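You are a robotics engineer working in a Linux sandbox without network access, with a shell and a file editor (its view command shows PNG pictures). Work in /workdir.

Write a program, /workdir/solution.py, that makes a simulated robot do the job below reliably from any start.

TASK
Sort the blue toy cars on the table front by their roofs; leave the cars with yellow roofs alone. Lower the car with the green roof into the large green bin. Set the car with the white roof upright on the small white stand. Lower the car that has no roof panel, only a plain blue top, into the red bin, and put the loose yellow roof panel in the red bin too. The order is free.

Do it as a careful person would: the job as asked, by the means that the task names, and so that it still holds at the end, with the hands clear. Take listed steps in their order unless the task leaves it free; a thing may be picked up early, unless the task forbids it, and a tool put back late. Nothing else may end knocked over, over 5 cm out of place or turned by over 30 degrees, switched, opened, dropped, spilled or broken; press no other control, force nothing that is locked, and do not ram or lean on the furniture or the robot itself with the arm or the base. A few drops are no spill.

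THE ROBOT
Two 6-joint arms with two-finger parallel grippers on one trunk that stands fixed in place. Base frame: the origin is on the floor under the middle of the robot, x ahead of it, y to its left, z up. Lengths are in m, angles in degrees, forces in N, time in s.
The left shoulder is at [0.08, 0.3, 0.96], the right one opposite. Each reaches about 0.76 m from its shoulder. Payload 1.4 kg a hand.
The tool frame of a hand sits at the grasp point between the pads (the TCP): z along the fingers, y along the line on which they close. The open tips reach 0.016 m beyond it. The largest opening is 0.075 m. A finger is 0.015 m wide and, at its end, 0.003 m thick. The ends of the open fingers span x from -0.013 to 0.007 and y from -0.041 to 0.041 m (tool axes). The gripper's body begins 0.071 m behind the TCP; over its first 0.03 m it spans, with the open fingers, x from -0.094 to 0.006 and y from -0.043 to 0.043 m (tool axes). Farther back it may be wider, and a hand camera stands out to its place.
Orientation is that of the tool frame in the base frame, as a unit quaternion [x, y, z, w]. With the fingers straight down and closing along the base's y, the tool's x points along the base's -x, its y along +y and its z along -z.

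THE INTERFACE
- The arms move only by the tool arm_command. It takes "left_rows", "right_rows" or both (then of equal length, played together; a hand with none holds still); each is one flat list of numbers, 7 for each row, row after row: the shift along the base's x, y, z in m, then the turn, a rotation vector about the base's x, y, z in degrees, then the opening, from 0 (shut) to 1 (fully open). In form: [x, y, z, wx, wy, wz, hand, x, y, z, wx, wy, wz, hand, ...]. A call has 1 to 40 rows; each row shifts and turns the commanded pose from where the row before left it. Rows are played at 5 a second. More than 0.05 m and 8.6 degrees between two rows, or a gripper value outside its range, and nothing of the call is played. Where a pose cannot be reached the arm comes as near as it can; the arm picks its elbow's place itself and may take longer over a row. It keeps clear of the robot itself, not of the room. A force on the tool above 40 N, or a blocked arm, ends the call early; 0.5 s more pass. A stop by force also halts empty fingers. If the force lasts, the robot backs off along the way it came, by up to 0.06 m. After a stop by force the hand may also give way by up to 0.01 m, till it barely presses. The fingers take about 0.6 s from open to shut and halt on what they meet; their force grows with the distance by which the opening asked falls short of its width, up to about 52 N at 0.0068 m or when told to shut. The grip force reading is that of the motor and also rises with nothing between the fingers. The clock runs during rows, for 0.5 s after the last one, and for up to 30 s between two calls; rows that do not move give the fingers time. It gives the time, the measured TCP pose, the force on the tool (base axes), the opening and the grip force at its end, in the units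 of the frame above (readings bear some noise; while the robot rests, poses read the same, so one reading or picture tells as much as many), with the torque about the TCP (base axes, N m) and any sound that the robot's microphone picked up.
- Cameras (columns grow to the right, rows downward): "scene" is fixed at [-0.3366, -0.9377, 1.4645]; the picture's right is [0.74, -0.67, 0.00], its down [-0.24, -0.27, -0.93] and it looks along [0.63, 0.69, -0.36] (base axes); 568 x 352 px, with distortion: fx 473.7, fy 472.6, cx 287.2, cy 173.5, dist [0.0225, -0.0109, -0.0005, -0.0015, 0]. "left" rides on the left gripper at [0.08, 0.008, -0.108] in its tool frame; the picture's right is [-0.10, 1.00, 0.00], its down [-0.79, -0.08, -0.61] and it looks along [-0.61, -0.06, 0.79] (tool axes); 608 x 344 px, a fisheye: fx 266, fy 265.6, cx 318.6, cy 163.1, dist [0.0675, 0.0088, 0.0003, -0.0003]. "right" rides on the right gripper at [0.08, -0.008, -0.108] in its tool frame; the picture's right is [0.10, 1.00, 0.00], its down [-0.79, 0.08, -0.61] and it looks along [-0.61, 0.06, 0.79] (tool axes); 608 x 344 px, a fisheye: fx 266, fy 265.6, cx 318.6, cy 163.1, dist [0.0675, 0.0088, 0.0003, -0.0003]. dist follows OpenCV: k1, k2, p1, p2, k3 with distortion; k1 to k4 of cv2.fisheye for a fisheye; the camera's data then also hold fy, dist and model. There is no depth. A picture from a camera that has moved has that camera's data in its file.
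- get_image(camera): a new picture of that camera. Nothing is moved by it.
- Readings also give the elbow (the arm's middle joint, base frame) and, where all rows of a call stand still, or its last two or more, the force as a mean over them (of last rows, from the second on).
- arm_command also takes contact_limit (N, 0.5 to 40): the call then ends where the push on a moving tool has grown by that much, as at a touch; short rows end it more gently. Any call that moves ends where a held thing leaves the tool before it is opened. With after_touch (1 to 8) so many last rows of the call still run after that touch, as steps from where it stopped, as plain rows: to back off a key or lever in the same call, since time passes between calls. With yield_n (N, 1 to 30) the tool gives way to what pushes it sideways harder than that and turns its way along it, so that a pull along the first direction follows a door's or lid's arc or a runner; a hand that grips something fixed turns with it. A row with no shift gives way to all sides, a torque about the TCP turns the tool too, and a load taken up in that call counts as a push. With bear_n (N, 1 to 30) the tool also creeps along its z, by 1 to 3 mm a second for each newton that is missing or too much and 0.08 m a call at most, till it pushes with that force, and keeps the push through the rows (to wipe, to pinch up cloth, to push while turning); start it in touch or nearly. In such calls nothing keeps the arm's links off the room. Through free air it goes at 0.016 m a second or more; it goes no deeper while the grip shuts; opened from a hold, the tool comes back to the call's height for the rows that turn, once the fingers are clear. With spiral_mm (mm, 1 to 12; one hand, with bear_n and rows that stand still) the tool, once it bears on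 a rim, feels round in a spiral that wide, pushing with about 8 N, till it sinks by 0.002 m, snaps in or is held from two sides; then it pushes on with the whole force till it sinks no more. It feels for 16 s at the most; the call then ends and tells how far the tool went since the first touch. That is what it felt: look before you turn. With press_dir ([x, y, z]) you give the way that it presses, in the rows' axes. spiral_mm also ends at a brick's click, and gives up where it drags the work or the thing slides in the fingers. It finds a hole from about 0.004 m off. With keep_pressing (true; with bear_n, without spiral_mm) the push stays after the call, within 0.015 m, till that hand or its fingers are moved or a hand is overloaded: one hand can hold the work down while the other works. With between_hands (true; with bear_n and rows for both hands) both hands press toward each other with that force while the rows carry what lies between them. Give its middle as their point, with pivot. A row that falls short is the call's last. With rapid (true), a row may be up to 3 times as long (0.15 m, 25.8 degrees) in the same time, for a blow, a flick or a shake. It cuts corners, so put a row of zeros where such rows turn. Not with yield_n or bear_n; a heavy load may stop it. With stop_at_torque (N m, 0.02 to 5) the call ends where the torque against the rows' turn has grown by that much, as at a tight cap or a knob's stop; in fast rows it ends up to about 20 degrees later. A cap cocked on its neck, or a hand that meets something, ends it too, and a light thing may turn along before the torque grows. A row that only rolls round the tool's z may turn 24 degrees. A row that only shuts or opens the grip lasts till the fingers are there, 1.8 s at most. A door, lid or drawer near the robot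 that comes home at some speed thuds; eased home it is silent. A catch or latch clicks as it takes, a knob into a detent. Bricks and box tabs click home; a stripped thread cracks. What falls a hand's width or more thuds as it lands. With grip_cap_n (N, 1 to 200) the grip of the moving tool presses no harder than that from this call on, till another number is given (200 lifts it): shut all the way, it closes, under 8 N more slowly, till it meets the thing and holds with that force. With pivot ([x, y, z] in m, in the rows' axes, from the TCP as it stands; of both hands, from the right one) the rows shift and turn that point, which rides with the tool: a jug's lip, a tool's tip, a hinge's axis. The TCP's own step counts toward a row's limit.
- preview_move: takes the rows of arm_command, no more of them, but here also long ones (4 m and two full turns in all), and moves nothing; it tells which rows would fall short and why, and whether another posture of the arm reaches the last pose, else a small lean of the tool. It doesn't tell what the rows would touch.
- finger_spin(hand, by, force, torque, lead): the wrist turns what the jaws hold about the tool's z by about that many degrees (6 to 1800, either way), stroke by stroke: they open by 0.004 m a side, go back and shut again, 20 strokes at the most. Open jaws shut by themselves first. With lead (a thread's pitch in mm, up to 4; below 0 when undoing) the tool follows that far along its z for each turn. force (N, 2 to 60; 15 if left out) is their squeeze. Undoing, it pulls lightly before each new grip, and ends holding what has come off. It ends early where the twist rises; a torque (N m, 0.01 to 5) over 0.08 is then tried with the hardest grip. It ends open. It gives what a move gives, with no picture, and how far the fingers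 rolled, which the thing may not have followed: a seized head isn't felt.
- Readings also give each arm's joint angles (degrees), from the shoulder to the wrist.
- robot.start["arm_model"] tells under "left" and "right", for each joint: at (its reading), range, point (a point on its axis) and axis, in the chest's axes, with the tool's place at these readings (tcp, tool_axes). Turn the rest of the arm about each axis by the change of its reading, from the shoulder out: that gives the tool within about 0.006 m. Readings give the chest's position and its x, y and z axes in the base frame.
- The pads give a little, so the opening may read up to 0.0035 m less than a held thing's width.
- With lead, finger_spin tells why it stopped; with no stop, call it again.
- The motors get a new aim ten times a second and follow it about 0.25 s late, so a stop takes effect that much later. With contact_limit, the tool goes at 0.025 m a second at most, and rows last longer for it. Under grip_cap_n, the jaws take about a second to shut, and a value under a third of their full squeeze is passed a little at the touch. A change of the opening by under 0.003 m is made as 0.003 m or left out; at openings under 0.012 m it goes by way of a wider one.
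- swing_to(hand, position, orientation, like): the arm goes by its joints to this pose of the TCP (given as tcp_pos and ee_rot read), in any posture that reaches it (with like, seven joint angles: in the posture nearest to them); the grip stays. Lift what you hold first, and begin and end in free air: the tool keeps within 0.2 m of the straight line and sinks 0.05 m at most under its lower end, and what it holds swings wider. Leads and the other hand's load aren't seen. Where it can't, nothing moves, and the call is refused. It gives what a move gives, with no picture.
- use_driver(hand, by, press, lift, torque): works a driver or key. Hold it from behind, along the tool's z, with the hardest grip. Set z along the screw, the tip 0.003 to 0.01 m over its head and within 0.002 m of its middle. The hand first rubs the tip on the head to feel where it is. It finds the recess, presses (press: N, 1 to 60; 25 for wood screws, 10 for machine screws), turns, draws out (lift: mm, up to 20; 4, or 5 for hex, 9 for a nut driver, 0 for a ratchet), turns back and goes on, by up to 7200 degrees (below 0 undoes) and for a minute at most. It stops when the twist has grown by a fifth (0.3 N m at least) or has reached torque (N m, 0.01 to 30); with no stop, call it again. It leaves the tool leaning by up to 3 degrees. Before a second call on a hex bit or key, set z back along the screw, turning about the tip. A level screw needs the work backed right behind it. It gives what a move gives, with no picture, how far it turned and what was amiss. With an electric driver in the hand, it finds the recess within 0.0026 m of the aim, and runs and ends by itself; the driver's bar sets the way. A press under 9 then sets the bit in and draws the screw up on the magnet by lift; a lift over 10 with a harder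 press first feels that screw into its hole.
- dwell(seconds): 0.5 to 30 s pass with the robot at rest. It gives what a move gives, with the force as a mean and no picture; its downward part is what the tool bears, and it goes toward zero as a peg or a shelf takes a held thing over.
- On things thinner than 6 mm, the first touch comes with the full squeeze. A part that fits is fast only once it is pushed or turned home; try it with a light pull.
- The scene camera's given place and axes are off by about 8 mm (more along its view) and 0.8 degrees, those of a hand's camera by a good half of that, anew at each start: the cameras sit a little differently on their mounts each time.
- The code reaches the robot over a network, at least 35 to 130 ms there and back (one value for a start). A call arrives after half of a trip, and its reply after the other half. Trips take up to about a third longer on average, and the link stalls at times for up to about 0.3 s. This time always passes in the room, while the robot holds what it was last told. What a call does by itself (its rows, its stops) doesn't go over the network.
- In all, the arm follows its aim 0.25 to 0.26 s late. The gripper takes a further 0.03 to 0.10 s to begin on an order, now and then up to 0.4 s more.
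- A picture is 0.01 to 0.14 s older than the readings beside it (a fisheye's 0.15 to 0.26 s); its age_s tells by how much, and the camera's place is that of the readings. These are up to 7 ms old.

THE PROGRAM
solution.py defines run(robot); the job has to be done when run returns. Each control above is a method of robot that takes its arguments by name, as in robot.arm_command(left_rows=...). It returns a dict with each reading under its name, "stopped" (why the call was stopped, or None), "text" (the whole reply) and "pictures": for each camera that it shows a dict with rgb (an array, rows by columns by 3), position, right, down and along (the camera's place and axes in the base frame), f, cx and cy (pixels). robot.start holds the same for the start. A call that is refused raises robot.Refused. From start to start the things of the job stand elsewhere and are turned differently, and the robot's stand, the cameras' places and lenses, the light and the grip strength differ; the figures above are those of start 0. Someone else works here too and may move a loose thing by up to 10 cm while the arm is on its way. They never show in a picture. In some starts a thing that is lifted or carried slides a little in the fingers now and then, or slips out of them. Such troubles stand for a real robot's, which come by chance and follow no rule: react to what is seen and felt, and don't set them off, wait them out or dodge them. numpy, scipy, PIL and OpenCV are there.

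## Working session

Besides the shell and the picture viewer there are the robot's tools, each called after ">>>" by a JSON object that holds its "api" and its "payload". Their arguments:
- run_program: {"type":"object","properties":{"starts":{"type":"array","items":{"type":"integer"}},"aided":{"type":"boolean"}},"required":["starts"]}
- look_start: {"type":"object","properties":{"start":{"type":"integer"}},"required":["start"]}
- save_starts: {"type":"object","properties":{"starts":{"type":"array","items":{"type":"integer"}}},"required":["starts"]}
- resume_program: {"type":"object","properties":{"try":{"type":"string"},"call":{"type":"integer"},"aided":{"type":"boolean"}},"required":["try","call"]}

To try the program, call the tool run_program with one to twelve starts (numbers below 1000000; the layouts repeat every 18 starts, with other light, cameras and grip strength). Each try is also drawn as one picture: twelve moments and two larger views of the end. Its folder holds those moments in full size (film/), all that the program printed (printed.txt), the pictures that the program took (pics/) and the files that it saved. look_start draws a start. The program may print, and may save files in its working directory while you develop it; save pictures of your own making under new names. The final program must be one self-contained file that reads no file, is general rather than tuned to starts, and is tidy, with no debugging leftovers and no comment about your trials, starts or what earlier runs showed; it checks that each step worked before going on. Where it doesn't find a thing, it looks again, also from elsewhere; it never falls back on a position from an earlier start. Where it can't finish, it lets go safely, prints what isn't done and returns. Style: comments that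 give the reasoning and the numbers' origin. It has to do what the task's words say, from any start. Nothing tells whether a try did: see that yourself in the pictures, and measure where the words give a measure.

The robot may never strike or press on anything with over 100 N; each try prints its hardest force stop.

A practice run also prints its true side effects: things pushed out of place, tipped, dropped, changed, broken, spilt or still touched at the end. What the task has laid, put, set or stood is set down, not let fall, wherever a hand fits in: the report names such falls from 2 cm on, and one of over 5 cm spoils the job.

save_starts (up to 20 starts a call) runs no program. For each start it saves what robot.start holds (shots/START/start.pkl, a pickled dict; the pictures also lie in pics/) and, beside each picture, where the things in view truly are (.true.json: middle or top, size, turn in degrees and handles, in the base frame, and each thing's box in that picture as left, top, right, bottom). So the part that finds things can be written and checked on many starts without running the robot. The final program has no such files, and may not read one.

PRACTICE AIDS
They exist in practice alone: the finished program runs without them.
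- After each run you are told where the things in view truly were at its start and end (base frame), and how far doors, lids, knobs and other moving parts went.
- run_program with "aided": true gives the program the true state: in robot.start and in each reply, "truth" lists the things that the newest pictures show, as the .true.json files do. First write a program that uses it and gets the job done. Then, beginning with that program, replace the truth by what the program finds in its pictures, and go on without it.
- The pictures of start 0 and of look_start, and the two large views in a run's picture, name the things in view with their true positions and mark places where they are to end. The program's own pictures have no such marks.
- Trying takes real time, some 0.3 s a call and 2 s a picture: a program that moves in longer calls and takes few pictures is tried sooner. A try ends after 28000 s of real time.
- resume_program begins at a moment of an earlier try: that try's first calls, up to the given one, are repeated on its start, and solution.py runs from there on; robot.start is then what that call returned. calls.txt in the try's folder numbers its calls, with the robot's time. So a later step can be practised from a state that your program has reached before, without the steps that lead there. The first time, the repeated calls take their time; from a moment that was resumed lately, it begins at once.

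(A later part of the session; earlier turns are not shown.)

```bash
cd /workdir && cat src/30_shapes* src/40_picture*
```

```text
# ---------------------------------------------------------------- the shapes of things
# Each shape is a set of painted convex parts. The sizes, in mm, were measured in close pictures.
# A thing's frame lies on the ground under its middle, with x toward its front and z up.

NONE, BLUE, GREEN, RED, YELLOW, WHITE, DARK = range(7)


class Shape:
    def __init__(self, parts, colour=NONE, blocks=None):
        self.colour = colour  # the paint that covers most of it
        self.paints = np.array([paint for paint, _ in parts])
        self.parts = [np.array(points, float) * MM for _, points in parts]
        planes, firsts, edges, sides, owners = [], [], [], [], []
        for number, points in enumerate(self.parts):
            hull = ConvexHull(points)
            _, kept, face = np.unique(hull.equations.round(5) + 0.0, axis=0, return_index=True, return_inverse=True)
            face = face.ravel() + len(planes)
            firsts.append(len(planes))
            planes += list(hull.equations[kept])
            for triangle, corner in np.argwhere(face[:, None] < face[hull.neighbors]):
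                edges.append(points[np.delete(hull.simplices[triangle], corner)])
                sides.append((face[triangle], face[hull.neighbors[triangle, corner]]))
                owners.append(number)
        self.planes, self.firsts = np.array(planes, np.float32), firsts
        self.edges, self.sides, self.owners = np.array(edges), np.array(sides), np.array(owners)
        self.ahead = 2 * MM * (self.paints != colour) * (colour == BLUE)  # a car's flat details win a tie
        corners = np.vstack(self.parts)
        self.low, self.high = corners.min(0), corners.max(0)
        self.middle = (self.low + self.high) / 2
        self.radius = norm(corners - self.middle).max()
        self.corners = corners[ConvexHull(corners).vertices]
        blocks = [np.array(points) * MM for points in blocks] if blocks else [corners]
        self.blocks = np.array([(points.min(0), points.max(0)) for points in blocks]).swapaxes(0, 1)

    def distance(self, points):
        """From each point to the nearest of the blocks that stand for the shape; below 0 inside."""
        distance = norm(points - self.middle) - self.radius
        near = distance < 0.1
        out = np.maximum(self.blocks[0] - points[near, None], points[near, None] - self.blocks[1])
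        distance[near] = (norm(np.maximum(out, 0)) + np.minimum(out.max(-1), 0)).min(-1)
        return distance

    def cast(self, pose, rays):
        """How far each ray from the camera goes to the shape (inf: it misses), and the part it meets."""
        depth, part = np.full(len(rays), np.inf), np.zeros(len(rays), int)
        eye, rays = inverse(pose)[:3, 3], rays @ pose[:3, :3]
        way = self.middle - eye
        near = (norm(way) < self.radius) | (norm(np.cross(rays, way)) < self.radius) & (rays @ way > 0)
        if near.any():
            slope = rays[near].astype(np.float32) @ self.planes[:, :3].T + np.float32(1e-9)
            reach = -(self.planes @ np.append(eye, 1).astype(np.float32)) / slope
            enter = np.maximum.reduceat(np.where(slope < 0, reach, -np.inf), self.firsts, axis=1)
            leave = np.minimum.reduceat(np.where(slope < 0, np.inf, reach), self.firsts, axis=1)
            enter[(enter > leave) | (enter < 0)] = np.inf
            depth[near], part[near] = enter.min(1), (enter - self.ahead).argmin(1)
        return depth, part


def box(xs, ys, zs):
    return [(x, y, z) for x in xs for y in ys for z in zs]


def other_side(points):
    return [(x, -y, z) for x, y, z in points]


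def both_sides(points):
    return list(points) + other_side(points)


def ring(radius, corners):
    angle = (np.arange(corners) + 0.5) * 2 * np.pi / corners
    return zip(radius * np.cos(angle), radius * np.sin(angle))


def screw(x, z):
    return [(x + a, b, z - down) for a, b in ring(SIZE['screw'][0], 8) for down in (0, 1.5)]


def wheel_disc(x, radius, ys):
    return [(x + a, y, 17 + b) for a, b in ring(radius, 16 if radius > 8 else 8) for y in ys]


def roof_panel(paint, x, z):
    """The parts of a panel: four tabs, and on them a thin plate of 45 by 57 mm with round corners."""
    near, far, inner, outer, high = SIZE['tabs']
    signs = [(a, b) for a in (-1, 1) for b in (-1, 1)]
    tabs = [box((x + a * near, x + a * far), (b * inner, b * outer), (z, z + high)) for a, b in signs]
    plate = [(x + a * u, b * v, z + w) for u, v, w in SIZE['panel'] for a, b in signs]
    return [(paint, points) for points in tabs + [plate]]


SIZE = dict(
    nose=[(82, 12.5, 14), (81.5, 12.5, 27), (78.5, 30.5, 11.5), (79, 29.5, 29), (73, 20, 37.5), (69.5, 39, 10.5), (71, 39.5, 30.5), (67, 33, 38.5), (48, 40, 8), (49, 42.5, 32), (48.5, 36, 43), (48, 15, 43)],
    doors=[(19.5, 36, 9), (20, 39, 29), (19, 36.5, 40.5), (18.5, 28.5, 47), (-25, 36, 8.5), (-24.5, 39.5, 28.5), (-25, 37.5, 41), (-25, 28, 46)],
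    tail=[(-52, 40, 8), (-51.5, 42.5, 32.5), (-52.5, 35.5, 45.5), (-72, 38, 9.5), (-72.5, 40, 34.5), (-73, 31.5, 45), (-78, 31, 12), (-79, 30.5, 38), (-80.5, 14, 14.5), (-81, 14.5, 41)],
    cabin=[(20, 32, 45.5), (-52, 30, 45), (5.5, 25.5, 60.5), (-39, 25, 59.5)],
    side=[(7, 29.5, 46.5), (-34.5, 28.5, 47), (0.5, 27, 57), (-32, 26.5, 56.5)],
    screen=[(18.5, 24, 47), (8, 20.5, 57)],
    rear=[(-52.5, 24, 46), (-39, 20, 58)],
    panel=[(22.5, 23, 4), (20.5, 26, 4.5), (14.5, 28.5, 4.5), (22.5, 22.5, 5.5), (20, 25.5, 5.5), (15, 28, 5.5), (19, 12, 7)],
    tabs=[5, 13, 26.5, 28, 4.5],
    grille=[(82, 13.5, 17), (82, 13.5, 22.5)],
    screw=[4.5],
    screws=[(-24, 65), (33, 47)],
    plain_screw=[(-24.5, 65.5)],
    wheels=[48.5, -51, 17, 32, 42.5, 11.5, 4.5],
    roof=[-18.5, 57.5],
    bin=[116.5, 74.5, 112.5, 70, 124.5, 68, 10.5, 3, 5],
    label=[53, 31.5, 56],
    stand=[85, 25, 38, 4, 4, 8, 14, 41.5, 3.5, 3],
    foot=[12, 12, 25, 26.5, 2.5],
    tip=[(6, 2.5, 16.5), (-5.5, 2.5, 17.5), (6.5, 6.5, -10), (-19, 5, 1)],
    root=[(7, 21.5, -47.5), (-41, 8, -33.5), (-54, 20, -51)],
)


def car_shape(roof):
    """A car with a roof panel of that paint, or with none (BLUE). The roof is its last part."""
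    S = SIZE
    parts = [(BLUE, both_sides(p)) for p in (S['nose'] + S['doors'][:4], S['doors'], S['doors'][4:] + S['tail'], S['cabin'])]
    for pane in (S['screen'], S['rear'], S['grille']):
        parts.append((DARK, both_sides([(x - np.sign(x) * back, y, z) for x, y, z in pane for back in (0, 0.5)])))
    one_side = [(DARK, [(x, y - back, z) for x, y, z in S['side'] for back in (0, 0.5)])]
    front, rear, radius, inner, outer, rim, hub = S['wheels']
    for x in (front, rear):
        one_side += [(DARK, wheel_disc(x, radius, (inner, outer))), (WHITE, wheel_disc(x, rim, (outer, outer + 0.3))),
                     (RED, wheel_disc(x, hub, (outer, outer + 1.2)))]
    parts += one_side + [(paint, other_side(points)) for paint, points in one_side]
    parts += [(RED, screw(*S['screws'][1])), (RED, screw(*(S['plain_screw'] if roof == BLUE else S['screws'])[0]))]
    parts += [(BLUE, box((-36, 3), (-22, 22), (59, 60.5)))] if roof == BLUE else roof_panel(roof, *S['roof'])
    blocks = [box((-81, 82), (-42, 42), (0, 46)), box((-46, 13), (-29, 29), (46, 65))]
    return Shape(parts, BLUE, blocks)


def bin_shape(paint):
    """An open bin that widens a little upward. Its front wall is low and bears a white label."""
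    top_x, top_y, foot_x, foot_y, height, front, post, wall, floor = SIZE['bin']

    def piece(xs, ys, zs):  # x and y as at the rim
        return [(x - np.sign(x) * (top_x - foot_x) * (1 - z / height), y - np.sign(y) * (top_y - foot_y) * (1 - z / height), z)
                for x, y, z in box(xs, ys, zs)]
    side = [piece((-top_x, top_x), (top_y - wall, top_y), (0, height)),
            piece((top_x - wall, top_x), (top_y - post, top_y), (front, height))]
    pieces = side + [other_side(points) for points in side] + [
        piece((-top_x, wall - top_x), (-top_y, top_y), (0, height)),
        piece((top_x - wall, top_x), (-top_y, top_y), (0, front)),
        piece((-top_x, 15 - top_x), (-top_y, top_y), (107, 111))]  # a ledge along the back wall
    half, low, high = SIZE['label']
    label = piece((top_x - 1, top_x + 0.5), (-half, half), (low, high))
    bottom = piece((-top_x, top_x), (-top_y, top_y), (0, floor))
    return Shape([(paint, points) for points in pieces + [bottom]] + [(WHITE, label)], paint, pieces)


def stand_shape():
    """A plate on a pedestal, with a lip at each end and a lipped tab at each side. It is as white as
    the bench; what shows are its upright faces, which are darker. So each piece is dark with a white top."""
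    length, width, top, thick, lip, lip_height, tab, tab_out, tab_height, tab_lip = SIZE['stand']
    pieces = [((-length - lip, length + lip), (-width, width), top - thick, top),
              ((-tab, tab), (-tab_out - tab_lip, tab_out + tab_lip), top - thick, top)]
    for sign in (-1, 1):
        pieces += [((sign * length, sign * (length + lip)), (-width, width), top, top + lip_height),
                   ((-tab, tab), (sign * tab_out, sign * (tab_out + tab_lip)), top, top + tab_height)]
    x, y = SIZE['foot'][2:4]
    return Shape([(DARK, box(xs, ys, (low, high - 0.1))) for xs, ys, low, high in pieces] +
                 [(WHITE, box(xs, ys, (high - 0.1, high))) for xs, ys, _, high in pieces] +
                 [(NONE, box((-x, x), (-y, y), (0, 3)))])


def fingers_shape(width):
    """The two fingers in the tool frame, that far apart."""
    pieces = [SIZE['tip'], SIZE['tip'][2:] + SIZE['root']]
    pieces = [[(x, width / MM / 2 + y * out, z) for x, y, z in points for out in (0, 1)] for points in pieces]
    return Shape([(DARK, points) for points in pieces + [other_side(points) for points in pieces]])


HAND_BODY = Shape([(DARK, box((-94, 9), (-66, 66), (-75, -48))), (DARK, box((-94, 9), (-45, 45), (-190, -75)))])


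# ---------------------------------------------------------------- pictures

def ramp(value, low, high):
    return np.clip((value - low) / (high - low), 0, 1)


class Picture:
    """A hand camera's picture. Poses given to it are in the camera's frame."""

    def __init__(self, data):
        self.focal, self.centre = np.array([data['f'], data['fy']]), np.array([data['cx'], data['cy']])
        self.angles = np.linspace(0, np.pi / 2, 400)
        self.radii = self.angles * (1 + sum(k * self.angles ** (2 * i + 2) for i, k in enumerate(data['dist'])))
        self.size = np.array(data['rgb'].shape[1::-1])
        rgb = cv2.GaussianBlur(data['rgb'].astype(np.float32), (0, 0), 0.7)
        # The bench and the walls are nearly grey, so the bright, pale pixels give the colour cast.
        pale = (rgb.min(2) > 0.7 * rgb.max(2)) & (rgb.min(2) > 100) & (rgb.max(2) < 250)
        if pale.sum() > 2000:
            rgb *= rgb[pale].mean() / rgb[pale].mean(0)
        self.rgb = rgb
        hue, saturation, value = cv2.split(cv2.cvtColor(rgb + 6, cv2.COLOR_RGB2HSV))
        # cues[paint] rises by about 1 where a pixel of that paint begins.
        self.cues = np.zeros((7,) + hue.shape, np.float32)
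        for paint, middle, half, least in ((BLUE, 209, 20, 0.36), (GREEN, 128, 36, 0.22),
                                           (RED, 355, 24, 0.24), (YELLOW, 52, 14, 0.28)):
            off = np.abs((hue - middle + 180) % 360 - 180)
            self.cues[paint] = ramp(off, half + 5, half - 5) * ramp(saturation, least - 0.08, least + 0.12)
        self.cues[DARK] = -np.log(value + 10) / 0.7
        self.paint = np.where(self.cues[BLUE:WHITE].max(0) > 0.5, BLUE + self.cues[BLUE:WHITE].argmax(0),
                              np.where(value > 0.5 * np.percentile(value, 90), WHITE, DARK))

    def pixels(self, points):
        side = norm(points[..., :2]) + 1e-9
        angle = np.arctan2(side, points[..., 2])
        radius = np.interp(angle, self.angles, self.radii)
        return points[..., :2] * (radius / side)[..., None] * self.focal + self.centre

    def rays(self, pixels):
        flat = (pixels - self.centre) / self.focal
        angle = np.interp(norm(flat), self.radii, self.angles)[..., None]
        return np.concatenate([unit(flat) * np.sin(angle), np.cos(angle)], -1)

    def shows(self, pixels):
        """Inside the picture, and inside the lens's circle."""
        return (np.abs(pixels - self.size / 2) < self.size / 2 - 4).all(-1) & (norm(pixels - self.centre) < 312)

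    @staticmethod
    def at(plane, pixels):
        return cv2.remap(plane, pixels.astype(np.float32), None, cv2.INTER_LINEAR, borderMode=cv2.BORDER_REPLICATE)

    @staticmethod
    def first_hits(scene, rays):
        """For each ray: the depth, the number of the shape in the scene, its part and its paint."""
        depth, which, part, paint = np.full(len(rays), np.inf), *np.full((3, len(rays)), [[-1], [0], [NONE]])
        for number, (shape, pose) in enumerate(scene):
            far, piece = shape.cast(pose, rays)
            hit = far < depth
            depth[hit], which[hit], part[hit], paint[hit] = far[hit], number, piece[hit], shape.paints[piece[hit]]
        return depth, which, part, paint

    def outline(self, shape, pose, others, spacing=4.0):
        """Points on the edges of the shape that ought to show, their directions, and the paints beside them."""
        eye = inverse(pose)[:3, 3]
        facing = (shape.planes @ np.append(eye, 1) > 0)[shape.sides]
        edges = np.flatnonzero(facing[:, 0] != facing[:, 1])
        ends = shape.edges[edges]
        run = np.append(0, np.cumsum(norm(np.diff(unit(ends - eye), axis=1))[:, 0] * self.focal[0]))
        spot = np.interp(np.arange(0.5, run[-1], max(spacing, run[-1] / 1200)), run, np.arange(len(run)))
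        edges, ends = edges[spot.astype(int)], ends[spot.astype(int)]
        along = ends[:, 1] - ends[:, 0]
        points, along = ends[:, 0] + (spot % 1)[:, None] * along, unit(along)
        pixels, across = self.edge_pixels(pose, points, along)
        keep = self.shows(pixels)
        edges, points, along, pixels, across = (a[keep] for a in (edges, points, along, pixels, across))

        probes = pixels + np.array([0, -1.5, 1.5])[:, None, None] * across
        depth, which, part, paint = (a.reshape(3, -1) for a in self.first_hits(
            [(shape, pose)] + others, self.rays(probes.reshape(-1, 2))))
        distance = norm(points - eye)
        keep = (depth[0] > distance - 2.5 * MM) & ((which[1:] == 0) & (part[1:] == shape.owners[edges])).any(0)
        keep &= ((which[1:] <= 0) | (depth[1:] > distance)).all(0)
        keep &= (paint[1] != paint[2]) & ~np.isin(paint[1:], (NONE, WHITE)).all(0)
        return points[keep], along[keep], paint[1:].T[keep]

    def edge_pixels(self, pose, points, along):
        """Where edge points lie in the picture, and the direction across the edge there."""
        pixels = self.pixels(moved(pose, points))
        tangent = unit(self.pixels(moved(pose, points + 0.2 * MM * along)) - pixels)
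        return pixels, tangent[:, ::-1] * [-1, 1]

    def edge_signs(self, pixels, across, paints, reach):
        """For each point, at whole pixels across its edge: how well an edge between its paints shows
        (0 to 1), and exactly where that edge lies."""
        offsets = np.arange(-reach - 2, reach + 3)
        line = pixels[:, None] + offsets[:, None] * across[:, None]
        tangent = across[:, None, ::-1] * [-1, 1]
        rgb = sum(self.at(self.rgb, line + side * tangent) for side in (-1, 0, 1)) / 3
        slope = norm(rgb[:, 2:] - rgb[:, :-2])
        before, peak, after = slope[:, :-2], slope[:, 1:-1], slope[:, 2:]
        cues = np.array([self.at(cue, line) for cue in self.cues])
        rows = np.arange(len(pixels))
        change = cues[paints[:, 0], rows] - cues[paints[:, 1], rows]
        fits = ramp(change[:, :-4] - change[:, 4:], 0.1, 0.5)
        contrast = peak / (norm(rgb[:, 2:-2]) + 40)
        sign = fits * ramp(contrast, 0.02, 0.10) * (0.7 + 0.3 * peak / (peak.max(1, keepdims=True) + 1e-6))
        sign *= (peak >= before) & (peak > after) & self.shows(line[:, 2:-2])
        exact = offsets[2:-2] + 0.5 * (after - before) / np.maximum(2 * peak - before - after, 1e-6)
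        return sign, np.where(sign > 0, exact, 1e3)

    def fit(self, shape, pose, spread, others, chance):
        """Lays the shape's edges on the picture's. spread is the covariance of the pose's error."""
        prior = np.linalg.inv(spread + 1e-10 * np.eye(6))
        start = pose
        for stage, blur in enumerate((2.5, 1.6, 1.0, 1.0)):
            points, along, paints = self.outline(shape, pose, others)
            if len(points) < 16:
                return None
            pixels, across = self.edge_pixels(pose, points, along)
            lever = ((self.pixels(moved(pose @ pose_of(1e-5 * np.eye(6)), points)) - pixels) * across).sum(-1).T / 1e-5
            # The shapes are right to about 0.7 mm, edges are found to about 0.6 pixels.
            error = np.hypot(0.6, 0.7 * MM * self.focal[0] / norm(moved(pose, points)))
            doubt = np.sqrt(((lever @ spread) * lever).sum(1))
            reach = int(np.clip(2.5 * doubt.max() * (stage == 0), 4 + 2 * error.max(), 20))
            sign, exact = self.edge_signs(pixels, across, paints, reach)
            so_far = step_of(inverse(start) @ pose)
            step = np.zeros(6)
            if stage == 0:
                wide = cv2.GaussianBlur(sign.astype(np.float32), (9, 1), 1.6) * 4
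                wide = np.pad(np.minimum(wide, 1), ((0, 0), (1, 1)))
                step = search(lambda steps: wide[np.arange(len(wide)), np.clip(
                    steps @ lever.T + reach + 1.5, 0, 2 * reach + 2).astype(int)].mean(1) * 30, spread, chance, 500)
            for _ in range(4):
                off = (exact - (lever @ step)[:, None]) / error[:, None]
                vote = sign / (1 + (off / (1.5 * blur)) ** 2) ** 2
                best = vote.argmax(1)[:, None]
                vote, found, off = (np.take_along_axis(a, best, 1)[:, 0] for a in (vote, exact, off))
                # Neighbouring points err together, so all of them count as 16 at most.
                weight = np.sqrt(vote * min(1, 16 / (vote.sum() + 1e-9))) / error
                rows = lever * weight[:, None]
                step = np.linalg.solve(4 * rows.T @ rows + prior, 4 * rows.T @ (found * weight) - prior @ so_far)
            pose = pose @ pose_of(step)
        seen = (np.take_along_axis(sign, best, 1)[:, 0] > 0.2) & (np.abs(off) < 2)
        return Fit(pose, rows, found * weight - rows @ step, seen.mean(), seen.sum())

    def around(self, shape, pose, span, count):
        """About so many pixels, evenly spread, within that distance of the shape's middle."""
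        middle = moved(pose, shape.middle[None])[0]
        angle = np.arcsin(span / norm(middle)) if span < norm(middle) else np.pi
        grain = max(1, round(min(angle, 1) * self.focal[0] * np.sqrt(np.pi / count)))
        pixels = np.mgrid[0:self.size[0]:grain, 0:self.size[1]:grain].reshape(2, -1).T
        pixels = pixels[self.shows(pixels)]
        return pixels[self.rays(pixels) @ unit(middle) > np.cos(angle)]

    def paint_shares(self, shape, pose, others):
        """How much of the shape's main colour, and of its last part's, is there (nan: out of sight)."""
        pixels = self.around(shape, pose, shape.radius, 2500)
        _, which, part, paint = self.first_hits([(shape, pose)] + others, self.rays(pixels))
        right = self.paint[pixels[:, 1], pixels[:, 0]] == paint
        groups = (which == 0) & (paint == shape.colour), (which == 0) & (part == len(shape.parts) - 1)
        return [right[group].mean() if group.sum() >= 15 else np.nan for group in groups]

    def locate(self, shape, pose, spread, others, chance):
        """A rough pose from afar: the one at which the shape's box covers its own colour best."""
        middle = moved(pose, shape.middle[None])[0]
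        pixels = self.around(shape, pose, shape.radius + 2.5 * np.sqrt(np.diag(spread)[:3].max()), 4000)
        rays, paint = self.rays(pixels), self.paint[pixels[:, 1], pixels[:, 0]]
        depth, _, _, known = self.first_hits(others, rays)
        worth = np.where(paint == shape.colour, 1.0, np.where(paint == WHITE, -0.7, -0.2))
        worth[(depth < norm(middle)) | (known == shape.colour) & (paint == shape.colour)] = 0
        if (worth > 0).sum() < 8:
            return None
        rays, worth = rays[worth != 0].astype(np.float32), worth[worth != 0]
        low, high = shape.low, shape.high - [0, 0, 0.012 * (shape.colour == BLUE)]

        def cover(steps):
            back = inverse(pose @ pose_of(steps)).astype(np.float32)
            slant = 1 / (back[:, :3, :3] @ rays.T + np.float32(1e-9))
            first, second = ((bound[:, None].astype(np.float32) - back[:, :3, 3:]) * slant for bound in (low, high))
            return (np.minimum(first, second).max(1).clip(0) < np.maximum(first, second).min(1)) @ worth / 4
        return pose @ pose_of(search(cover, spread, chance, 400))


class Fit:
    """A pose that a picture gave: rows @ (step from it) should equal values."""

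    def __init__(self, pose, rows, values, agreement, points):
        basis, self.rows = np.linalg.qr(rows)
        self.pose, self.values = pose, basis.T @ values
        self.agreement, self.points = agreement, points


def search(score, spread, chance, count):
    """The cross-entropy method: the likely step of the highest score."""
    prior = np.linalg.inv(spread + 1e-10 * np.eye(6))
    steps = chance.multivariate_normal(np.zeros(6), spread, 2 * count, method='eigh')
    steps[0] = 0
    scatter = steps.copy()
    for shrink in (0.35, 0.2, 0.12, 0.06, 0):
        order = np.argsort(((steps @ prior) * steps).sum(1) / 2 - score(steps))
        best = steps[order[:12]]
        steps = best[chance.integers(12, size=count)] + shrink * chance.permutation(scatter)[:count]
        steps[:12] = best
    return best[0]
```

```bash
cd /workdir && cat src/50_world* src/60_room*
```

```text
# ---------------------------------------------------------------- where things are

def sigmas(x, y, z, tilt, turn):
    """Standard deviations of a pose in its own axes, from mm and degrees."""
    return np.array([x * MM, y * MM, z * MM, tilt * DEG, tilt * DEG, turn * DEG])


CAMERA_MOUNT = sigmas(2.5, 2.5, 6, 0.3, 0.3)  # the task gives about half of 8 mm and 0.8 degrees
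SHOULDER = sigmas(10, 10, 8, 0.7, 0)  # how far an arm as a whole is from where its model has it
WOBBLE = sigmas(1.5, 1.5, 1.5, 0.35, 0.35)  # what steady joint offsets leave unexplained
NUDGED = sigmas(3, 3, 0, 0, 2)  # allowed for in every look, so that a small shift is noticed
SHIFTED = sigmas(50, 50, 0, 0, 15)  # someone may move a thing by 10 cm
SLID = sigmas(2.5, 2.5, 2.5, 3, 3)  # a held thing may slide in the fingers
UNKNOWN = sigmas(50, 50, 0, 0, 60)
CAR_WEIGHT = 2.1  # N, from the arm's sag


class Thing:
    def __init__(self, name, shape, seated, weight=0.0, floor=0.0):
        self.name, self.shape, self.weight = name, shape, weight
        self.floor = floor  # by so much it raises what is put in or on it
        self.seated = seated  # how surely it lies level on its ground
        self.base = None  # its pose, in the base frame or its holder's tool frame; None: not known
        self.holder = None
        self.last_place = None  # where it was before it was lost
        self.slot = None  # where the filter keeps the correction of that pose


class World:
    """One Kalman filter over the poses of the things and the errors of both arms.

    The fingertips and cameras lie several degrees from where they are read. Each arm therefore has
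    six joint offsets, an error of its camera's mount (seen from its own fingers), and a small wobble
    that changes with the posture. Every picture corrects these along with the things in it."""

    def __init__(self, robot):
        self.robot = robot
        self.chance = np.random.default_rng(0)
        self.arms = [Arm(robot, hand) for hand in HANDS]
        self.state, self.spread = np.zeros(0), np.zeros((0, 0))
        for arm in self.arms:
            arm.offsets, arm.shoulder_error, arm.mount_error, arm.wobble = (
                self.new_slot(sigma) for sigma in (np.full(6, 2.2 * DEG), SHOULDER, CAMERA_MOUNT, WOBBLE))
            arm.wobble_at = arm.q
            # The offsets turn the fingertips by degrees, but shift them by millimetres only.
            for ahead in (0.3, 0.55):
                goal = leaning(ahead, arm.points[0, 1], BENCH + 0.1, 0, 25 * DEG)
                q = minimise(lambda q: gap(goal, arm.tool(q)) * LEVER / MM, [arm.home], 15)[0][0]
                fit = Fit(goal, np.eye(6) * (LEVER == 1) / (8 * MM), np.zeros(6), 1, 0)
                self.state, self.spread, _ = self.weighed(lambda state: self.tool(arm, q, state), fit)
        # A car may stand with a wheel on the loose panel, so it is less surely level than the rest.
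        level, wheeled = sigmas(0, 0, 0.5, 0.2, 0), sigmas(0, 0, 1.5, 1.8, 0)
        self.green_bin = Thing('the green bin', bin_shape(GREEN), level, floor=5 * MM)
        self.red_bin = Thing('the red bin', bin_shape(RED), level, floor=5 * MM)
        self.green_car = Thing('the car with the green roof', car_shape(GREEN), wheeled, CAR_WEIGHT)
        self.white_car = Thing('the car with the white roof', car_shape(WHITE), wheeled, CAR_WEIGHT)
        self.plain_car = Thing('the car with no roof panel', car_shape(BLUE), wheeled, CAR_WEIGHT)
        self.panel = Thing('the loose yellow roof panel', Shape(roof_panel(YELLOW, 0, 0), YELLOW), level)
        self.stand = Thing('the white stand', stand_shape(), level, floor=31 * MM)
        self.things = [self.green_bin, self.red_bin, self.green_car, self.white_car, self.plain_car,
                       self.panel, self.stand]
        for thing in self.things:
            thing.slot = self.new_slot(UNKNOWN)
        self.feet = np.zeros((0, 2))
        self.fence = self.bench = None
        for arm in self.arms:
            arm.rest = self.postures_for(arm, leaning(0.27, arm.points[0, 1], BENCH + 0.28, 0, 28 * DEG)[None])[0][0]

    def new_slot(self, sigma):
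        self.state, self.spread = np.pad(self.state, (0, 6)), np.pad(self.spread, (0, 6))
        self.spread[-6:, -6:] = np.diag(sigma ** 2)
        return slice(len(self.state) - 6, len(self.state))

    def allow(self, slot, sigma):
        self.spread[slot, slot] += np.diag(sigma ** 2)

    def known(self):
        return [thing for thing in self.things if thing.base is not None]

    def tool(self, arm, q=None, state=None):
        """The true pose of the tool at these joint readings."""
        q, state = arm.q if q is None else q, self.state if state is None else state
        shoulder = upright(*arm.points[1], 0)
        return (shoulder @ pose_of(state[..., arm.shoulder_error]) @ inverse(shoulder)
                @ arm.tool(q + state[..., arm.offsets]) @ pose_of(state[..., arm.wobble]))

    def limb(self, arm, q):
        """Eight points along the forearm and the wrist."""
        joints = moved(arm.links(q + self.state[arm.offsets])[..., 2:5, :, :], arm.points[2:5, None])[..., 0, :]
        joints = joints + self.state[arm.shoulder_error][:3]
        elbow, wrist, motor = np.moveaxis(joints, -2, 0)
        return np.stack([*np.linspace(elbow, wrist, 6), (wrist + motor) / 2, motor], -2)

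    def postures_for(self, arm, tools):
        """The nearest that the arm comes to each of these poses, and how far off that is (mm squared)."""
        seeds = np.tile(np.array([0, 25, 80, 70, 90, 0]) * DEG, (len(tools), 1))
        seeds[:, 0] = np.arctan2(*(tools[:, 1::-1, 3] - arm.points[0, 1::-1]).T) * arm.axes[0, 2]
        roll = step_of(inverse(arm.tool(seeds)) @ tools)[:, 5]
        seeds[:, 5] = np.clip(roll * np.sign(arm.axes[5] @ arm.home_tool[:3, 2]), *arm.limits[:, 5])
        return minimise(lambda q: joined(gap(tools[:, None], self.tool(arm, q)) * LEVER / MM, arm.strain(q)), seeds, 16)

    def other(self, arm):
        return self.arms[1 - self.arms.index(arm)]

    def held_by(self, arm):
        return next((thing for thing in self.things if thing.holder is arm), None)

    def grasp(self, thing):
        """The pose of a held thing in the tool frame."""
        return thing.base @ pose_of(self.state[thing.slot])

    def mark_out(self, thing):
        """The things of the job stand on the bench, so what lies between them is bench. Between them
        and the robot there is nothing that stands higher."""
        self.feet = np.vstack([self.feet, moved(self.pose(thing), thing.shape.corners)[:, :2]])
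        self.bench = ConvexHull(self.feet).equations
        self.fence = ConvexHull(np.vstack([self.feet, [(-0.2, -0.7), (0.3, -0.7), (-0.2, 0.7), (0.3, 0.7)]])).equations

    def outside(self, points, bench=False):
        lines = self.bench if bench else self.fence
        return (points[..., :2] @ lines[:, :2].T + lines[:, 2]).max(-1)

    def camera(self, arm, state=None):
        state = self.state if state is None else state
        return self.tool(arm, None, state) @ arm.mount @ pose_of(state[..., arm.mount_error])

    def pose(self, thing, state=None):
        state = self.state if state is None else state
        pose = thing.base @ pose_of(state[..., thing.slot])
        return self.tool(thing.holder, None, state) @ pose if thing.holder else pose

    def put(self, thing, base, sigma, holder=None):
        """Starts the estimate of the thing anew."""
        thing.base, thing.holder = base, holder
        self.state[thing.slot] = self.spread[thing.slot] = self.spread[:, thing.slot] = 0
        self.allow(thing.slot, sigma)

    def slope(self, pose_at, pose, state):
        """The step from the pose to pose_at(state), and how it changes with the state."""
        steps = step_of(inverse(pose) @ pose_at(state + 1e-6 * np.eye(len(state) + 1, len(state), -1)))
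        return steps[0], (steps[1:] - steps[0]).T / 1e-6

    def doubt(self, pose_at):
        """The covariance of pose_at(state), in its own axes."""
        slope = self.slope(pose_at, pose_at(self.state), self.state)[1]
        return slope @ self.spread @ slope.T

    def weighed(self, pose_at, fit):
        """The iterated Kalman update by one fit: new state, new covariance, and the chi-square."""
        state = self.state
        for _ in range(3):
            step, slope = self.slope(pose_at, fit.pose, state)
            rows = fit.rows @ slope
            news = fit.values - fit.rows @ step + rows @ (state - self.state)
            weight = np.linalg.inv(rows @ self.spread @ rows.T + np.eye(len(rows)))
            gain = self.spread @ rows.T @ weight
            state = self.state + gain @ news
        spread = self.spread - gain @ rows @ self.spread
        return state, (spread + spread.T) / 2, news @ weight @ news

    def in_view(self, arm, but=None):
        """All that is known to be around, in the frame of that arm's camera."""
        scene = [(thing.shape, self.pose(thing)) for thing in self.known() if thing is not but]
        for other in self.arms:
            tool = self.tool(other)
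            scene += [(other.fingers, tool), (HAND_BODY, tool)]
        back = inverse(self.camera(arm))
        return [(shape, back @ pose) for shape, pose in scene]

    def seen_by(self, arm, thing):
        return lambda state: inverse(self.camera(arm, state)) @ self.pose(thing, state)

    def look(self, arm):
        """Takes a picture with that hand and learns from it. Returns the things that it confirms."""
        picture = Picture(self.robot.get_image(camera=arm.hand)['pictures'][arm.hand])
        for each in self.arms:
            each.fingers = fingers_shape(max(each.width, 0.2 * MM))
            # The play in the gears renews part of the wobble at the least move, a new posture all of it.
            change = np.abs(each.q - each.wobble_at).max()
            keep = (1 - 0.15 * ramp(change, 0.1 * DEG, DEG)) * np.exp(-change / (30 * DEG))
            self.state[each.wobble] *= keep
            self.spread[each.wobble] *= keep
            self.spread[:, each.wobble] *= keep
            self.allow(each.wobble, WOBBLE * np.sqrt(1.01 - keep ** 2))
            each.wobble_at = each.q
        load = self.held_by(arm)
        if load:
            self.allow(load.slot, SLID / 5)
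        self.check_mount(arm, picture)
        back = inverse(self.camera(arm))
        nearest = sorted(self.known(), key=lambda thing: norm((back @ self.pose(thing))[:3, 3]) / thing.shape.radius)
        seen = [thing for thing in nearest if self.track(arm, picture, thing)]
        seen += [thing for thing in nearest if thing not in seen and self.track(arm, picture, thing, far=True)]
        seen += self.discover(arm, picture)
        if self.stand.base is None and self.discover_stand(arm, picture):
            seen.append(self.stand)
        return seen

    def check_mount(self, arm, picture):
        if any(thing.holder is arm for thing in self.things):
            return  # a held thing hides the fingertips, and the pads give

        def fingers_at(state):
            return inverse(arm.mount @ pose_of(state[..., arm.mount_error]))
        pose = fingers_at(self.state)
        fit = picture.fit(arm.fingers, pose, self.doubt(fingers_at), [(HAND_BODY, pose)], self.chance)
        if fit and fit.agreement > 0.75:
            self.learn(fingers_at, fit)

    def track(self, arm, picture, thing, far=False):
        """Confirms a known thing near where it is expected or, with far, follows it to where it went."""
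        pose_at, others = self.seen_by(arm, thing), self.in_view(arm, thing)
        pose, doubt = pose_at(self.state), self.doubt(pose_at)
        if norm(pose[:3, 3]) > 0.7:
            return False
        if far and not thing.holder and thing is not self.stand:
            pose = picture.locate(thing.shape, pose, doubt + np.diag(SHIFTED ** 2), others, self.chance)
            if pose is None:
                return False
        allowance = np.diag(((SLID if thing.holder else NUDGED) * (1 + 1.5 * far)) ** 2)
        fit = picture.fit(thing.shape, pose, doubt + allowance, others, self.chance)
        if not self.convincing(picture, thing, fit, others, strict=far):
            return False
        if self.learn(pose_at, fit):
            return True
        if not self.convincing(picture, thing, fit, others, strict=True):
            return False
        # A clear fit in an unexpected place: the thing has moved, or an arm is off its model.
        if thing.holder is not arm:
            self.allow((thing.holder or arm).wobble, 2 * WOBBLE)
        if thing is self.stand or thing.holder is self.other(arm):
            return self.learn(pose_at, fit)
        return self.adopt(arm, thing, fit)

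    def learn(self, pose_at, fit):
        state, spread, surprise = self.weighed(pose_at, fit)
        if surprise < 22:  # chi-square with six degrees of freedom: 1 in 1000
            self.state, self.spread = state, spread
        return surprise < 22

    def convincing(self, picture, thing, fit, others, strict):
        if fit and thing is self.stand:  # about half of its edges are lost in its own shadow
            return fit.agreement > 0.42 and fit.points >= (26 if strict else 14)
        if fit is None or fit.agreement < (0.72 if strict else 0.55):
            return False
        if strict and fit.points < (22 if thing is self.panel else 45):
            return False
        body, roof = picture.paint_shares(thing.shape, fit.pose, others)
        if thing.shape.colour == BLUE and strict and not roof > 0.5:
            return False
        return body > 0.6

    def adopt(self, arm, thing, fit):
        """Takes the thing to be where the fit shows it, if it could rest there."""
        before = thing.base, thing.holder, self.state.copy(), self.spread.copy()
        pose = self.camera(arm) @ fit.pose
        if thing.holder:
            self.put(thing, inverse(self.tool(thing.holder)) @ pose, sigmas(10, 10, 10, 10, 10), thing.holder)
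        else:
            self.put(thing, self.at_rest(thing, pose), thing.seated + UNKNOWN)
        if not self.learn(self.seen_by(arm, thing), fit):
            thing.base, thing.holder, self.state, self.spread = before
            return False
        if not thing.holder and not self.support(thing, pose):
            self.mark_out(thing)
        return True

    def support(self, thing, pose):
        """The bin or the stand over which the thing is at that pose; None for the bench."""
        for under in (self.green_bin, self.red_bin, self.stand):
            if under.base is not None and not thing.floor:
                middle = moved(inverse(self.pose(under)) @ pose, thing.shape.middle[None])[0]
                if (np.abs(middle[:2]) < under.shape.high[:2]).all():
                    return under
        return None

    def at_rest(self, thing, pose):
        under = self.support(thing, pose)
        return upright(*pose[:2, 3], BENCH + (under.floor if under else 0), heading_of(pose))

    def discover(self, arm, picture):
        """Tries the things that are still missing on the patches of colour that nothing known explains."""
        found, stray = [], {}
        for colour in (GREEN, RED, BLUE, YELLOW):
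            stray[colour] = self.unexplained(arm, picture, colour)
            left = cv2.morphologyEx(stray[colour], cv2.MORPH_OPEN, np.ones((3, 3)))
            for _ in range(6):
                missing = [t for t in self.things if t.base is None and t.shape.colour == colour]
                count, labels, stats, middles = cv2.connectedComponentsWithStats(left)
                if not missing or count < 2:
                    break
                number = 1 + stats[1:, 4].argmax()
                patch = (labels == number).astype(np.uint8)
                left[patch > 0] = 0
                if colour == YELLOW:  # a roof on one of the other cars has their blue around it
                    rim = cv2.dilate(patch, np.ones((9, 9))) > patch
                    if stray[BLUE][rim].mean() > 0.12:
                        continue
                thing = self.identify(arm, picture, missing, middles[number], stats[number, 4])
                if thing:
                    found.append(thing)
                    stray[colour] = self.unexplained(arm, picture, colour)
                    left |= patch & cv2.morphologyEx(stray[colour], cv2.MORPH_OPEN, np.ones((7, 7)))
        return found

    def unexplained(self, arm, picture, colour):
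        mask = (picture.paint == colour).astype(np.uint8)
        rows, columns = np.nonzero(mask[::2, ::2])
        which = picture.first_hits(self.in_view(arm), picture.rays(np.stack([columns, rows], 1) * 2))[1]
        explained = np.zeros_like(mask)
        explained[rows[which >= 0] * 2, columns[which >= 0] * 2] = 1
        return mask & ~cv2.dilate(explained, np.ones((5, 5)))

    def identify(self, arm, picture, missing, pixel, area):
        shape, camera = missing[0].shape, self.camera(arm)
        ray = camera[:3, :3] @ picture.rays(pixel)
        distance = (BENCH + shape.middle[2] - camera[2, 3]) / min(ray[2], -1e-3)
        # The patch, in squares of the shape's radius; a whole thing covers about 1 to 2 of them.
        size = area * (distance / picture.focal[0] / shape.radius) ** 2
        if distance > 0.7 or not 0.2 < size < 5:
            return None
        guess = upright(*(camera[:3, 3] + distance * ray)[:2], BENCH, 0)
        others, wide = self.in_view(arm), UNKNOWN * np.where(LEVER == 1, shape.radius / 0.15, 1)
        doubt = self.doubt(lambda state: inverse(self.camera(arm, state)) @ guess)
        rough = picture.locate(shape, inverse(camera) @ guess, doubt + np.diag(wide ** 2), others, self.chance)
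        if rough is None:
            return None
        guess, fits = camera @ rough, []
        doubt = self.doubt(lambda state: inverse(self.camera(arm, state)) @ guess)
        for thing in missing:
            for turn in (0, np.pi / 2) if thing is self.panel else (0, np.pi):
                flip = upright(0, 0, 0, turn)
                axes = np.kron(np.eye(2), flip[:3, :3])
                spread = axes.T @ doubt @ axes + np.diag((thing.seated + 2.5 * NUDGED) ** 2)
                fit = picture.fit(thing.shape, rough @ flip, spread, others, self.chance)
                if self.convincing(picture, thing, fit, others, strict=True):
                    fits.append((fit, thing))
        fit, thing = max(fits, key=lambda pair: pair[0].agreement, default=(None, None))
        return thing if fit and self.adopt(arm, thing, fit) else None

    def discover_stand(self, arm, picture):
        """The stand and its shadow make a grey island on the bench. Its outline is tried on each island."""
        dark, camera, others = picture.cues[DARK], self.camera(arm), self.in_view(arm)
        relief = dark - cv2.morphologyEx(cv2.GaussianBlur(dark, (0, 0), 1.5), cv2.MORPH_OPEN, np.ones((45, 45)))
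        fits = []
        for bridge in (15, 3):
            grey = cv2.morphologyEx((relief > 0.2).astype(np.uint8), cv2.MORPH_CLOSE, np.ones((bridge, bridge)))
            count, labels, stats, _ = cv2.connectedComponentsWithStats(grey)
            for number in range(1, count):
                ray = camera[:3, :3] @ picture.rays(stats[number, :2] + stats[number, 2:4] / 2)
                distance = (BENCH + 0.025 - camera[2, 3]) / min(ray[2], -1e-3)
                size = stats[number, 4] * (distance / picture.focal[0] / self.stand.shape.radius) ** 2
                if distance > 0.6 or not 0.25 < size < 2.5 or (picture.paint[labels == number] < WHITE).mean() > 0.1:
                    continue
                for turn in np.arange(0, 180, 15) * DEG:
                    guess = inverse(camera) @ upright(*(camera[:3, 3] + distance * ray)[:2], BENCH, turn)
                    spread = np.diag(sigmas(16, 16, 4, 0.5, 8) ** 2)
                    fit = picture.fit(self.stand.shape, guess, spread, others, self.chance)
                    if self.convincing(picture, self.stand, fit, others, strict=True):
                        fits.append(fit)
        return bool(fits) and self.adopt(arm, self.stand, max(fits, key=lambda fit: fit.agreement))


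# ---------------------------------------------------------------- free space

WANTED = 20 * MM  # the clearance that is aimed at: several times the arm's error in following a path
RUNG = 12.5 * MM
TOP = BENCH + 0.29  # at this height a hand and its load pass over everything


def beads(*knots):
    """Spheres (x, y, z, radius; given in mm) strung so closely that no wall of a bin fits between them."""
    spheres = [knots[0]]
    for start, end in zip(np.array(knots[:-1], float), np.array(knots[1:], float)):
        count = 1 + int(norm(end[:3] - start[:3]) / (9 + min(start[3], end[3])))
        spheres += list(np.linspace(start, end, count + 1)[1:])
    return np.array(spheres) * MM


FINGER = np.vstack([beads((3, 3, 13, 3), (2, 4, -10, 4.5), (-4, 11, -50, 11), (-80, 11, -53, 11)),
                    beads((-3, 3, 13, 3), (-16, 3, -1, 4), (-40, 6, -34, 6))])
PALM = np.vstack([beads((-83, -32, -70, 12), (-5, -32, -70, 12), (-5, 32, -70, 12), (-83, 32, -70, 12),
                        (-83, -20, -70, 12)), beads((-44, 0, -100, 36), (-44, 0, -185, 38))])
CAR_BEADS = beads((66, 22, 24, 17), (48, 25, 24, 17), (-50, 25, 24, 17), (-65, 22, 24, 17), (-65, -22, 24, 17),
                  (-50, -25, 24, 17), (48, -25, 24, 17), (66, -22, 24, 17), (66, 0, 24, 17))
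PANEL_BEADS = beads((17, 22, 6, 6), (-17, 22, 6, 6), (-17, -22, 6, 6), (17, -22, 6, 6), (17, 11, 6, 6))


class Room:
    """What one arm has to keep clear of, as the world is now believed to be."""

    def __init__(self, world, arm, but=None, alone=False):
        self.world, self.arm = world, arm
        self.load = world.held_by(arm)
        self.obstacles = [(thing.shape, inverse(world.pose(thing)))
                          for thing in world.known() if thing not in (but, self.load)]
        self.other = np.zeros((0, 4))
        other = world.other(arm)
        self.avoid(other, other.rest if alone else other.q)

    def avoid(self, other, q):
        """Adds the other arm in that posture, as a few large spheres."""
        hand = moved(self.world.tool(other, q), np.array([(-20, 0, -25), (-44, 0, -85), (83, 0, -110)]) * MM)
        spheres = np.column_stack([np.vstack([hand, self.world.limb(other, q)]), [0.06, 0.075, 0.02] + [0.045] * 8])
        self.other = np.vstack([self.other, spheres])

    def distance(self, points, low):
        """From each point to the nearest obstacle. The bench does not count for the first (low) ones."""
        nearest = (np.sqrt((points ** 2).sum(-1)[..., None] - 2 * points @ self.other[:, :3].T
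                           + (self.other[:, :3] ** 2).sum(1) + 1e-9) - self.other[:, 3] - WANTED).min(-1)
        for shape, back in self.obstacles:
            nearest = np.minimum(nearest, shape.distance(moved(back, points)))
        if self.world.fence is not None:
            # What stands outside the things of the job is not known: it counts as 0.08 m high from
            # 0.04 m out, rising to 0.22 m, the height of the tallest tool on the bench.
            outside = self.world.outside(points) - 0.04
            above = points[..., 2] - BENCH - np.clip(0.08 + 2 * outside, 0.08, 0.22)
            nearest = np.minimum(nearest, np.maximum(-outside, 0.6 * above))
        nearest[..., low:] = np.minimum(nearest[..., low:], points[..., low:, 2] - BENCH)
        return nearest

    def hand_clearance(self, q, width, landing=True):
        """The room around each sphere of the hand and arm. In a landing the fingers may near the bench."""
        camera = self.arm.mount[:3, 3] / MM
        finger = FINGER + np.multiply.outer(np.broadcast_to(width, q.shape[:-1]), [[0, 0.5, 0, 0]])
        body = np.vstack([PALM, beads((5, 0, -108, 5), (*camera, 5)), beads((*camera, 16))])
        tool = self.world.tool(self.arm, q)
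        points = np.concatenate([moved(tool, finger[..., :3]), moved(tool, finger[..., :3] * [1, -1, 1]),
                                 moved(tool, body[:, :3]), self.world.limb(self.arm, q)], -2)
        return self.distance(points, 2 * len(FINGER) * landing) - np.concatenate([FINGER[:, 3], FINGER[:, 3], body[:, 3], [0.04] * 8])

    def load_clearance(self, thing, pose, landing=True):
        spheres = PANEL_BEADS if thing is self.world.panel else CAR_BEADS
        return self.distance(moved(pose, spheres[:, :3]), len(spheres) * landing) - spheres[:, 3]

    def clearance(self, q):
        """As hand_clearance, with the fingers and the load as they are now."""
        room = self.hand_clearance(q, self.arm.width, landing=False)
        if self.load is None:
            return room
        pose = self.world.tool(self.arm, q) @ self.world.grasp(self.load)
        return joined(room, self.load_clearance(self.load, pose, landing=False))

    def rise(self, q, rung=RUNG):
        """Yields postures one above the other: straight up for 25 mm, then giving way more and more."""
        start, room, height = self.world.tool(self.arm, q), self.clearance(q), 0
        while start[2, 3] + height < TOP:
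            height += rung
            free = over(height - 25 * MM)
            give = sigmas(1, 1, 1, 0.7, 0.7) + free * np.array([0.12, 0.12, 0, 1.5, 1.5, 1.5])
            wanted, last = np.minimum(WANTED + 0.2 * free, room + 0.3 * free), q
            q = minimise(lambda q: joined(
                (gap(self.world.tool(self.arm, q), start) - [0, 0, height, 0, 0, 0]) / give,
                over(wanted - self.clearance(q)) / (1.5 * MM), self.arm.strain(q), (q - last) / (6 * DEG)),
                [q], 4)[0][0]
            yield q

    def above(self, q, height):
        """The posture on the rise from q that is so much higher."""
        rungs = int(np.ceil(height / RUNG))
        for _, q in zip(range(rungs), self.rise(q, height / rungs)):
            pass
        return q

    def line_is_clear(self, first, last):
        """Near its ends the line may be as tight as they are, farther from them it must be roomier."""
        line = np.linspace(first, last, 40)
        tools = self.world.tool(self.arm, line)
        way = np.append(0, np.cumsum(norm(gap(tools[1:], tools[:-1]) * LEVER)))[:, None]
        room = self.clearance(line)
        wanted = np.minimum(1.7 * WANTED, np.minimum(room[0] + 0.4 * way, room[-1] + 0.4 * (way[-1] - way)))
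        return (room > wanted - 4 * MM).all()

    def route(self, goal):
        """Postures from here to the goal: both ends are raised until the line between them is clear."""
        ends = [[self.arm.q], [goal]]
        rises = [self.rise(self.arm.q), self.rise(goal)]
        while not self.line_is_clear(ends[0][-1], ends[1][-1]):
            for side in np.argsort([self.world.tool(self.arm, end[-1])[2, 3] for end in ends]):
                higher = next(rises[side], None)
                if higher is not None:
                    ends[side].append(higher)
                    break
            else:
                if not all(self.line_is_clear(end[-1], self.arm.rest) for end in ends):
                    raise Trouble(f'there is no clear way for the {self.arm.hand} arm')
                ends[0].append(self.arm.rest)
                break
        return ends[0][1:] + ends[1][::-1]

    def viewpoint(self, point, aside=None):
        """A posture that looks down at the point from about 0.25 m; with aside, from that far on its own side."""
        side = np.sign(self.arm.points[0, 1])
        ahead = unit(np.array([0, -0.22, 1]))  # the fingers hide the lower half of the picture

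        def misfit(q):
            tool = self.world.tool(self.arm, q)
            camera = tool @ self.arm.mount
            ray = point - camera[..., :3, 3]
            apart = side * (tool[..., 1, 3] - point[1]) - (-1 if aside is None else aside)
            return joined((unit(ray) - camera[..., :3, :3] @ ahead) / (5 * DEG), (norm(ray) - 0.25) / 0.05,
                          (unit(ray)[..., 2] + 0.8) / 0.12, over(-apart) / 0.01, over(0.22 - tool[..., 0, 3]) / 0.01,
                          over(BENCH + 0.16 - tool[..., 2, 3]) / 0.01, over(2.5 * WANTED - self.clearance(q)) / 0.008,
                          self.arm.strain(q), (q - self.arm.rest) / (50 * DEG))
        postures, costs = minimise(misfit, self.arm.rest + np.outer([-0.8, 0, 0.8], [1, 0, 0, 0, 0, 0]), 30)
        return postures[costs.argmin()]
```

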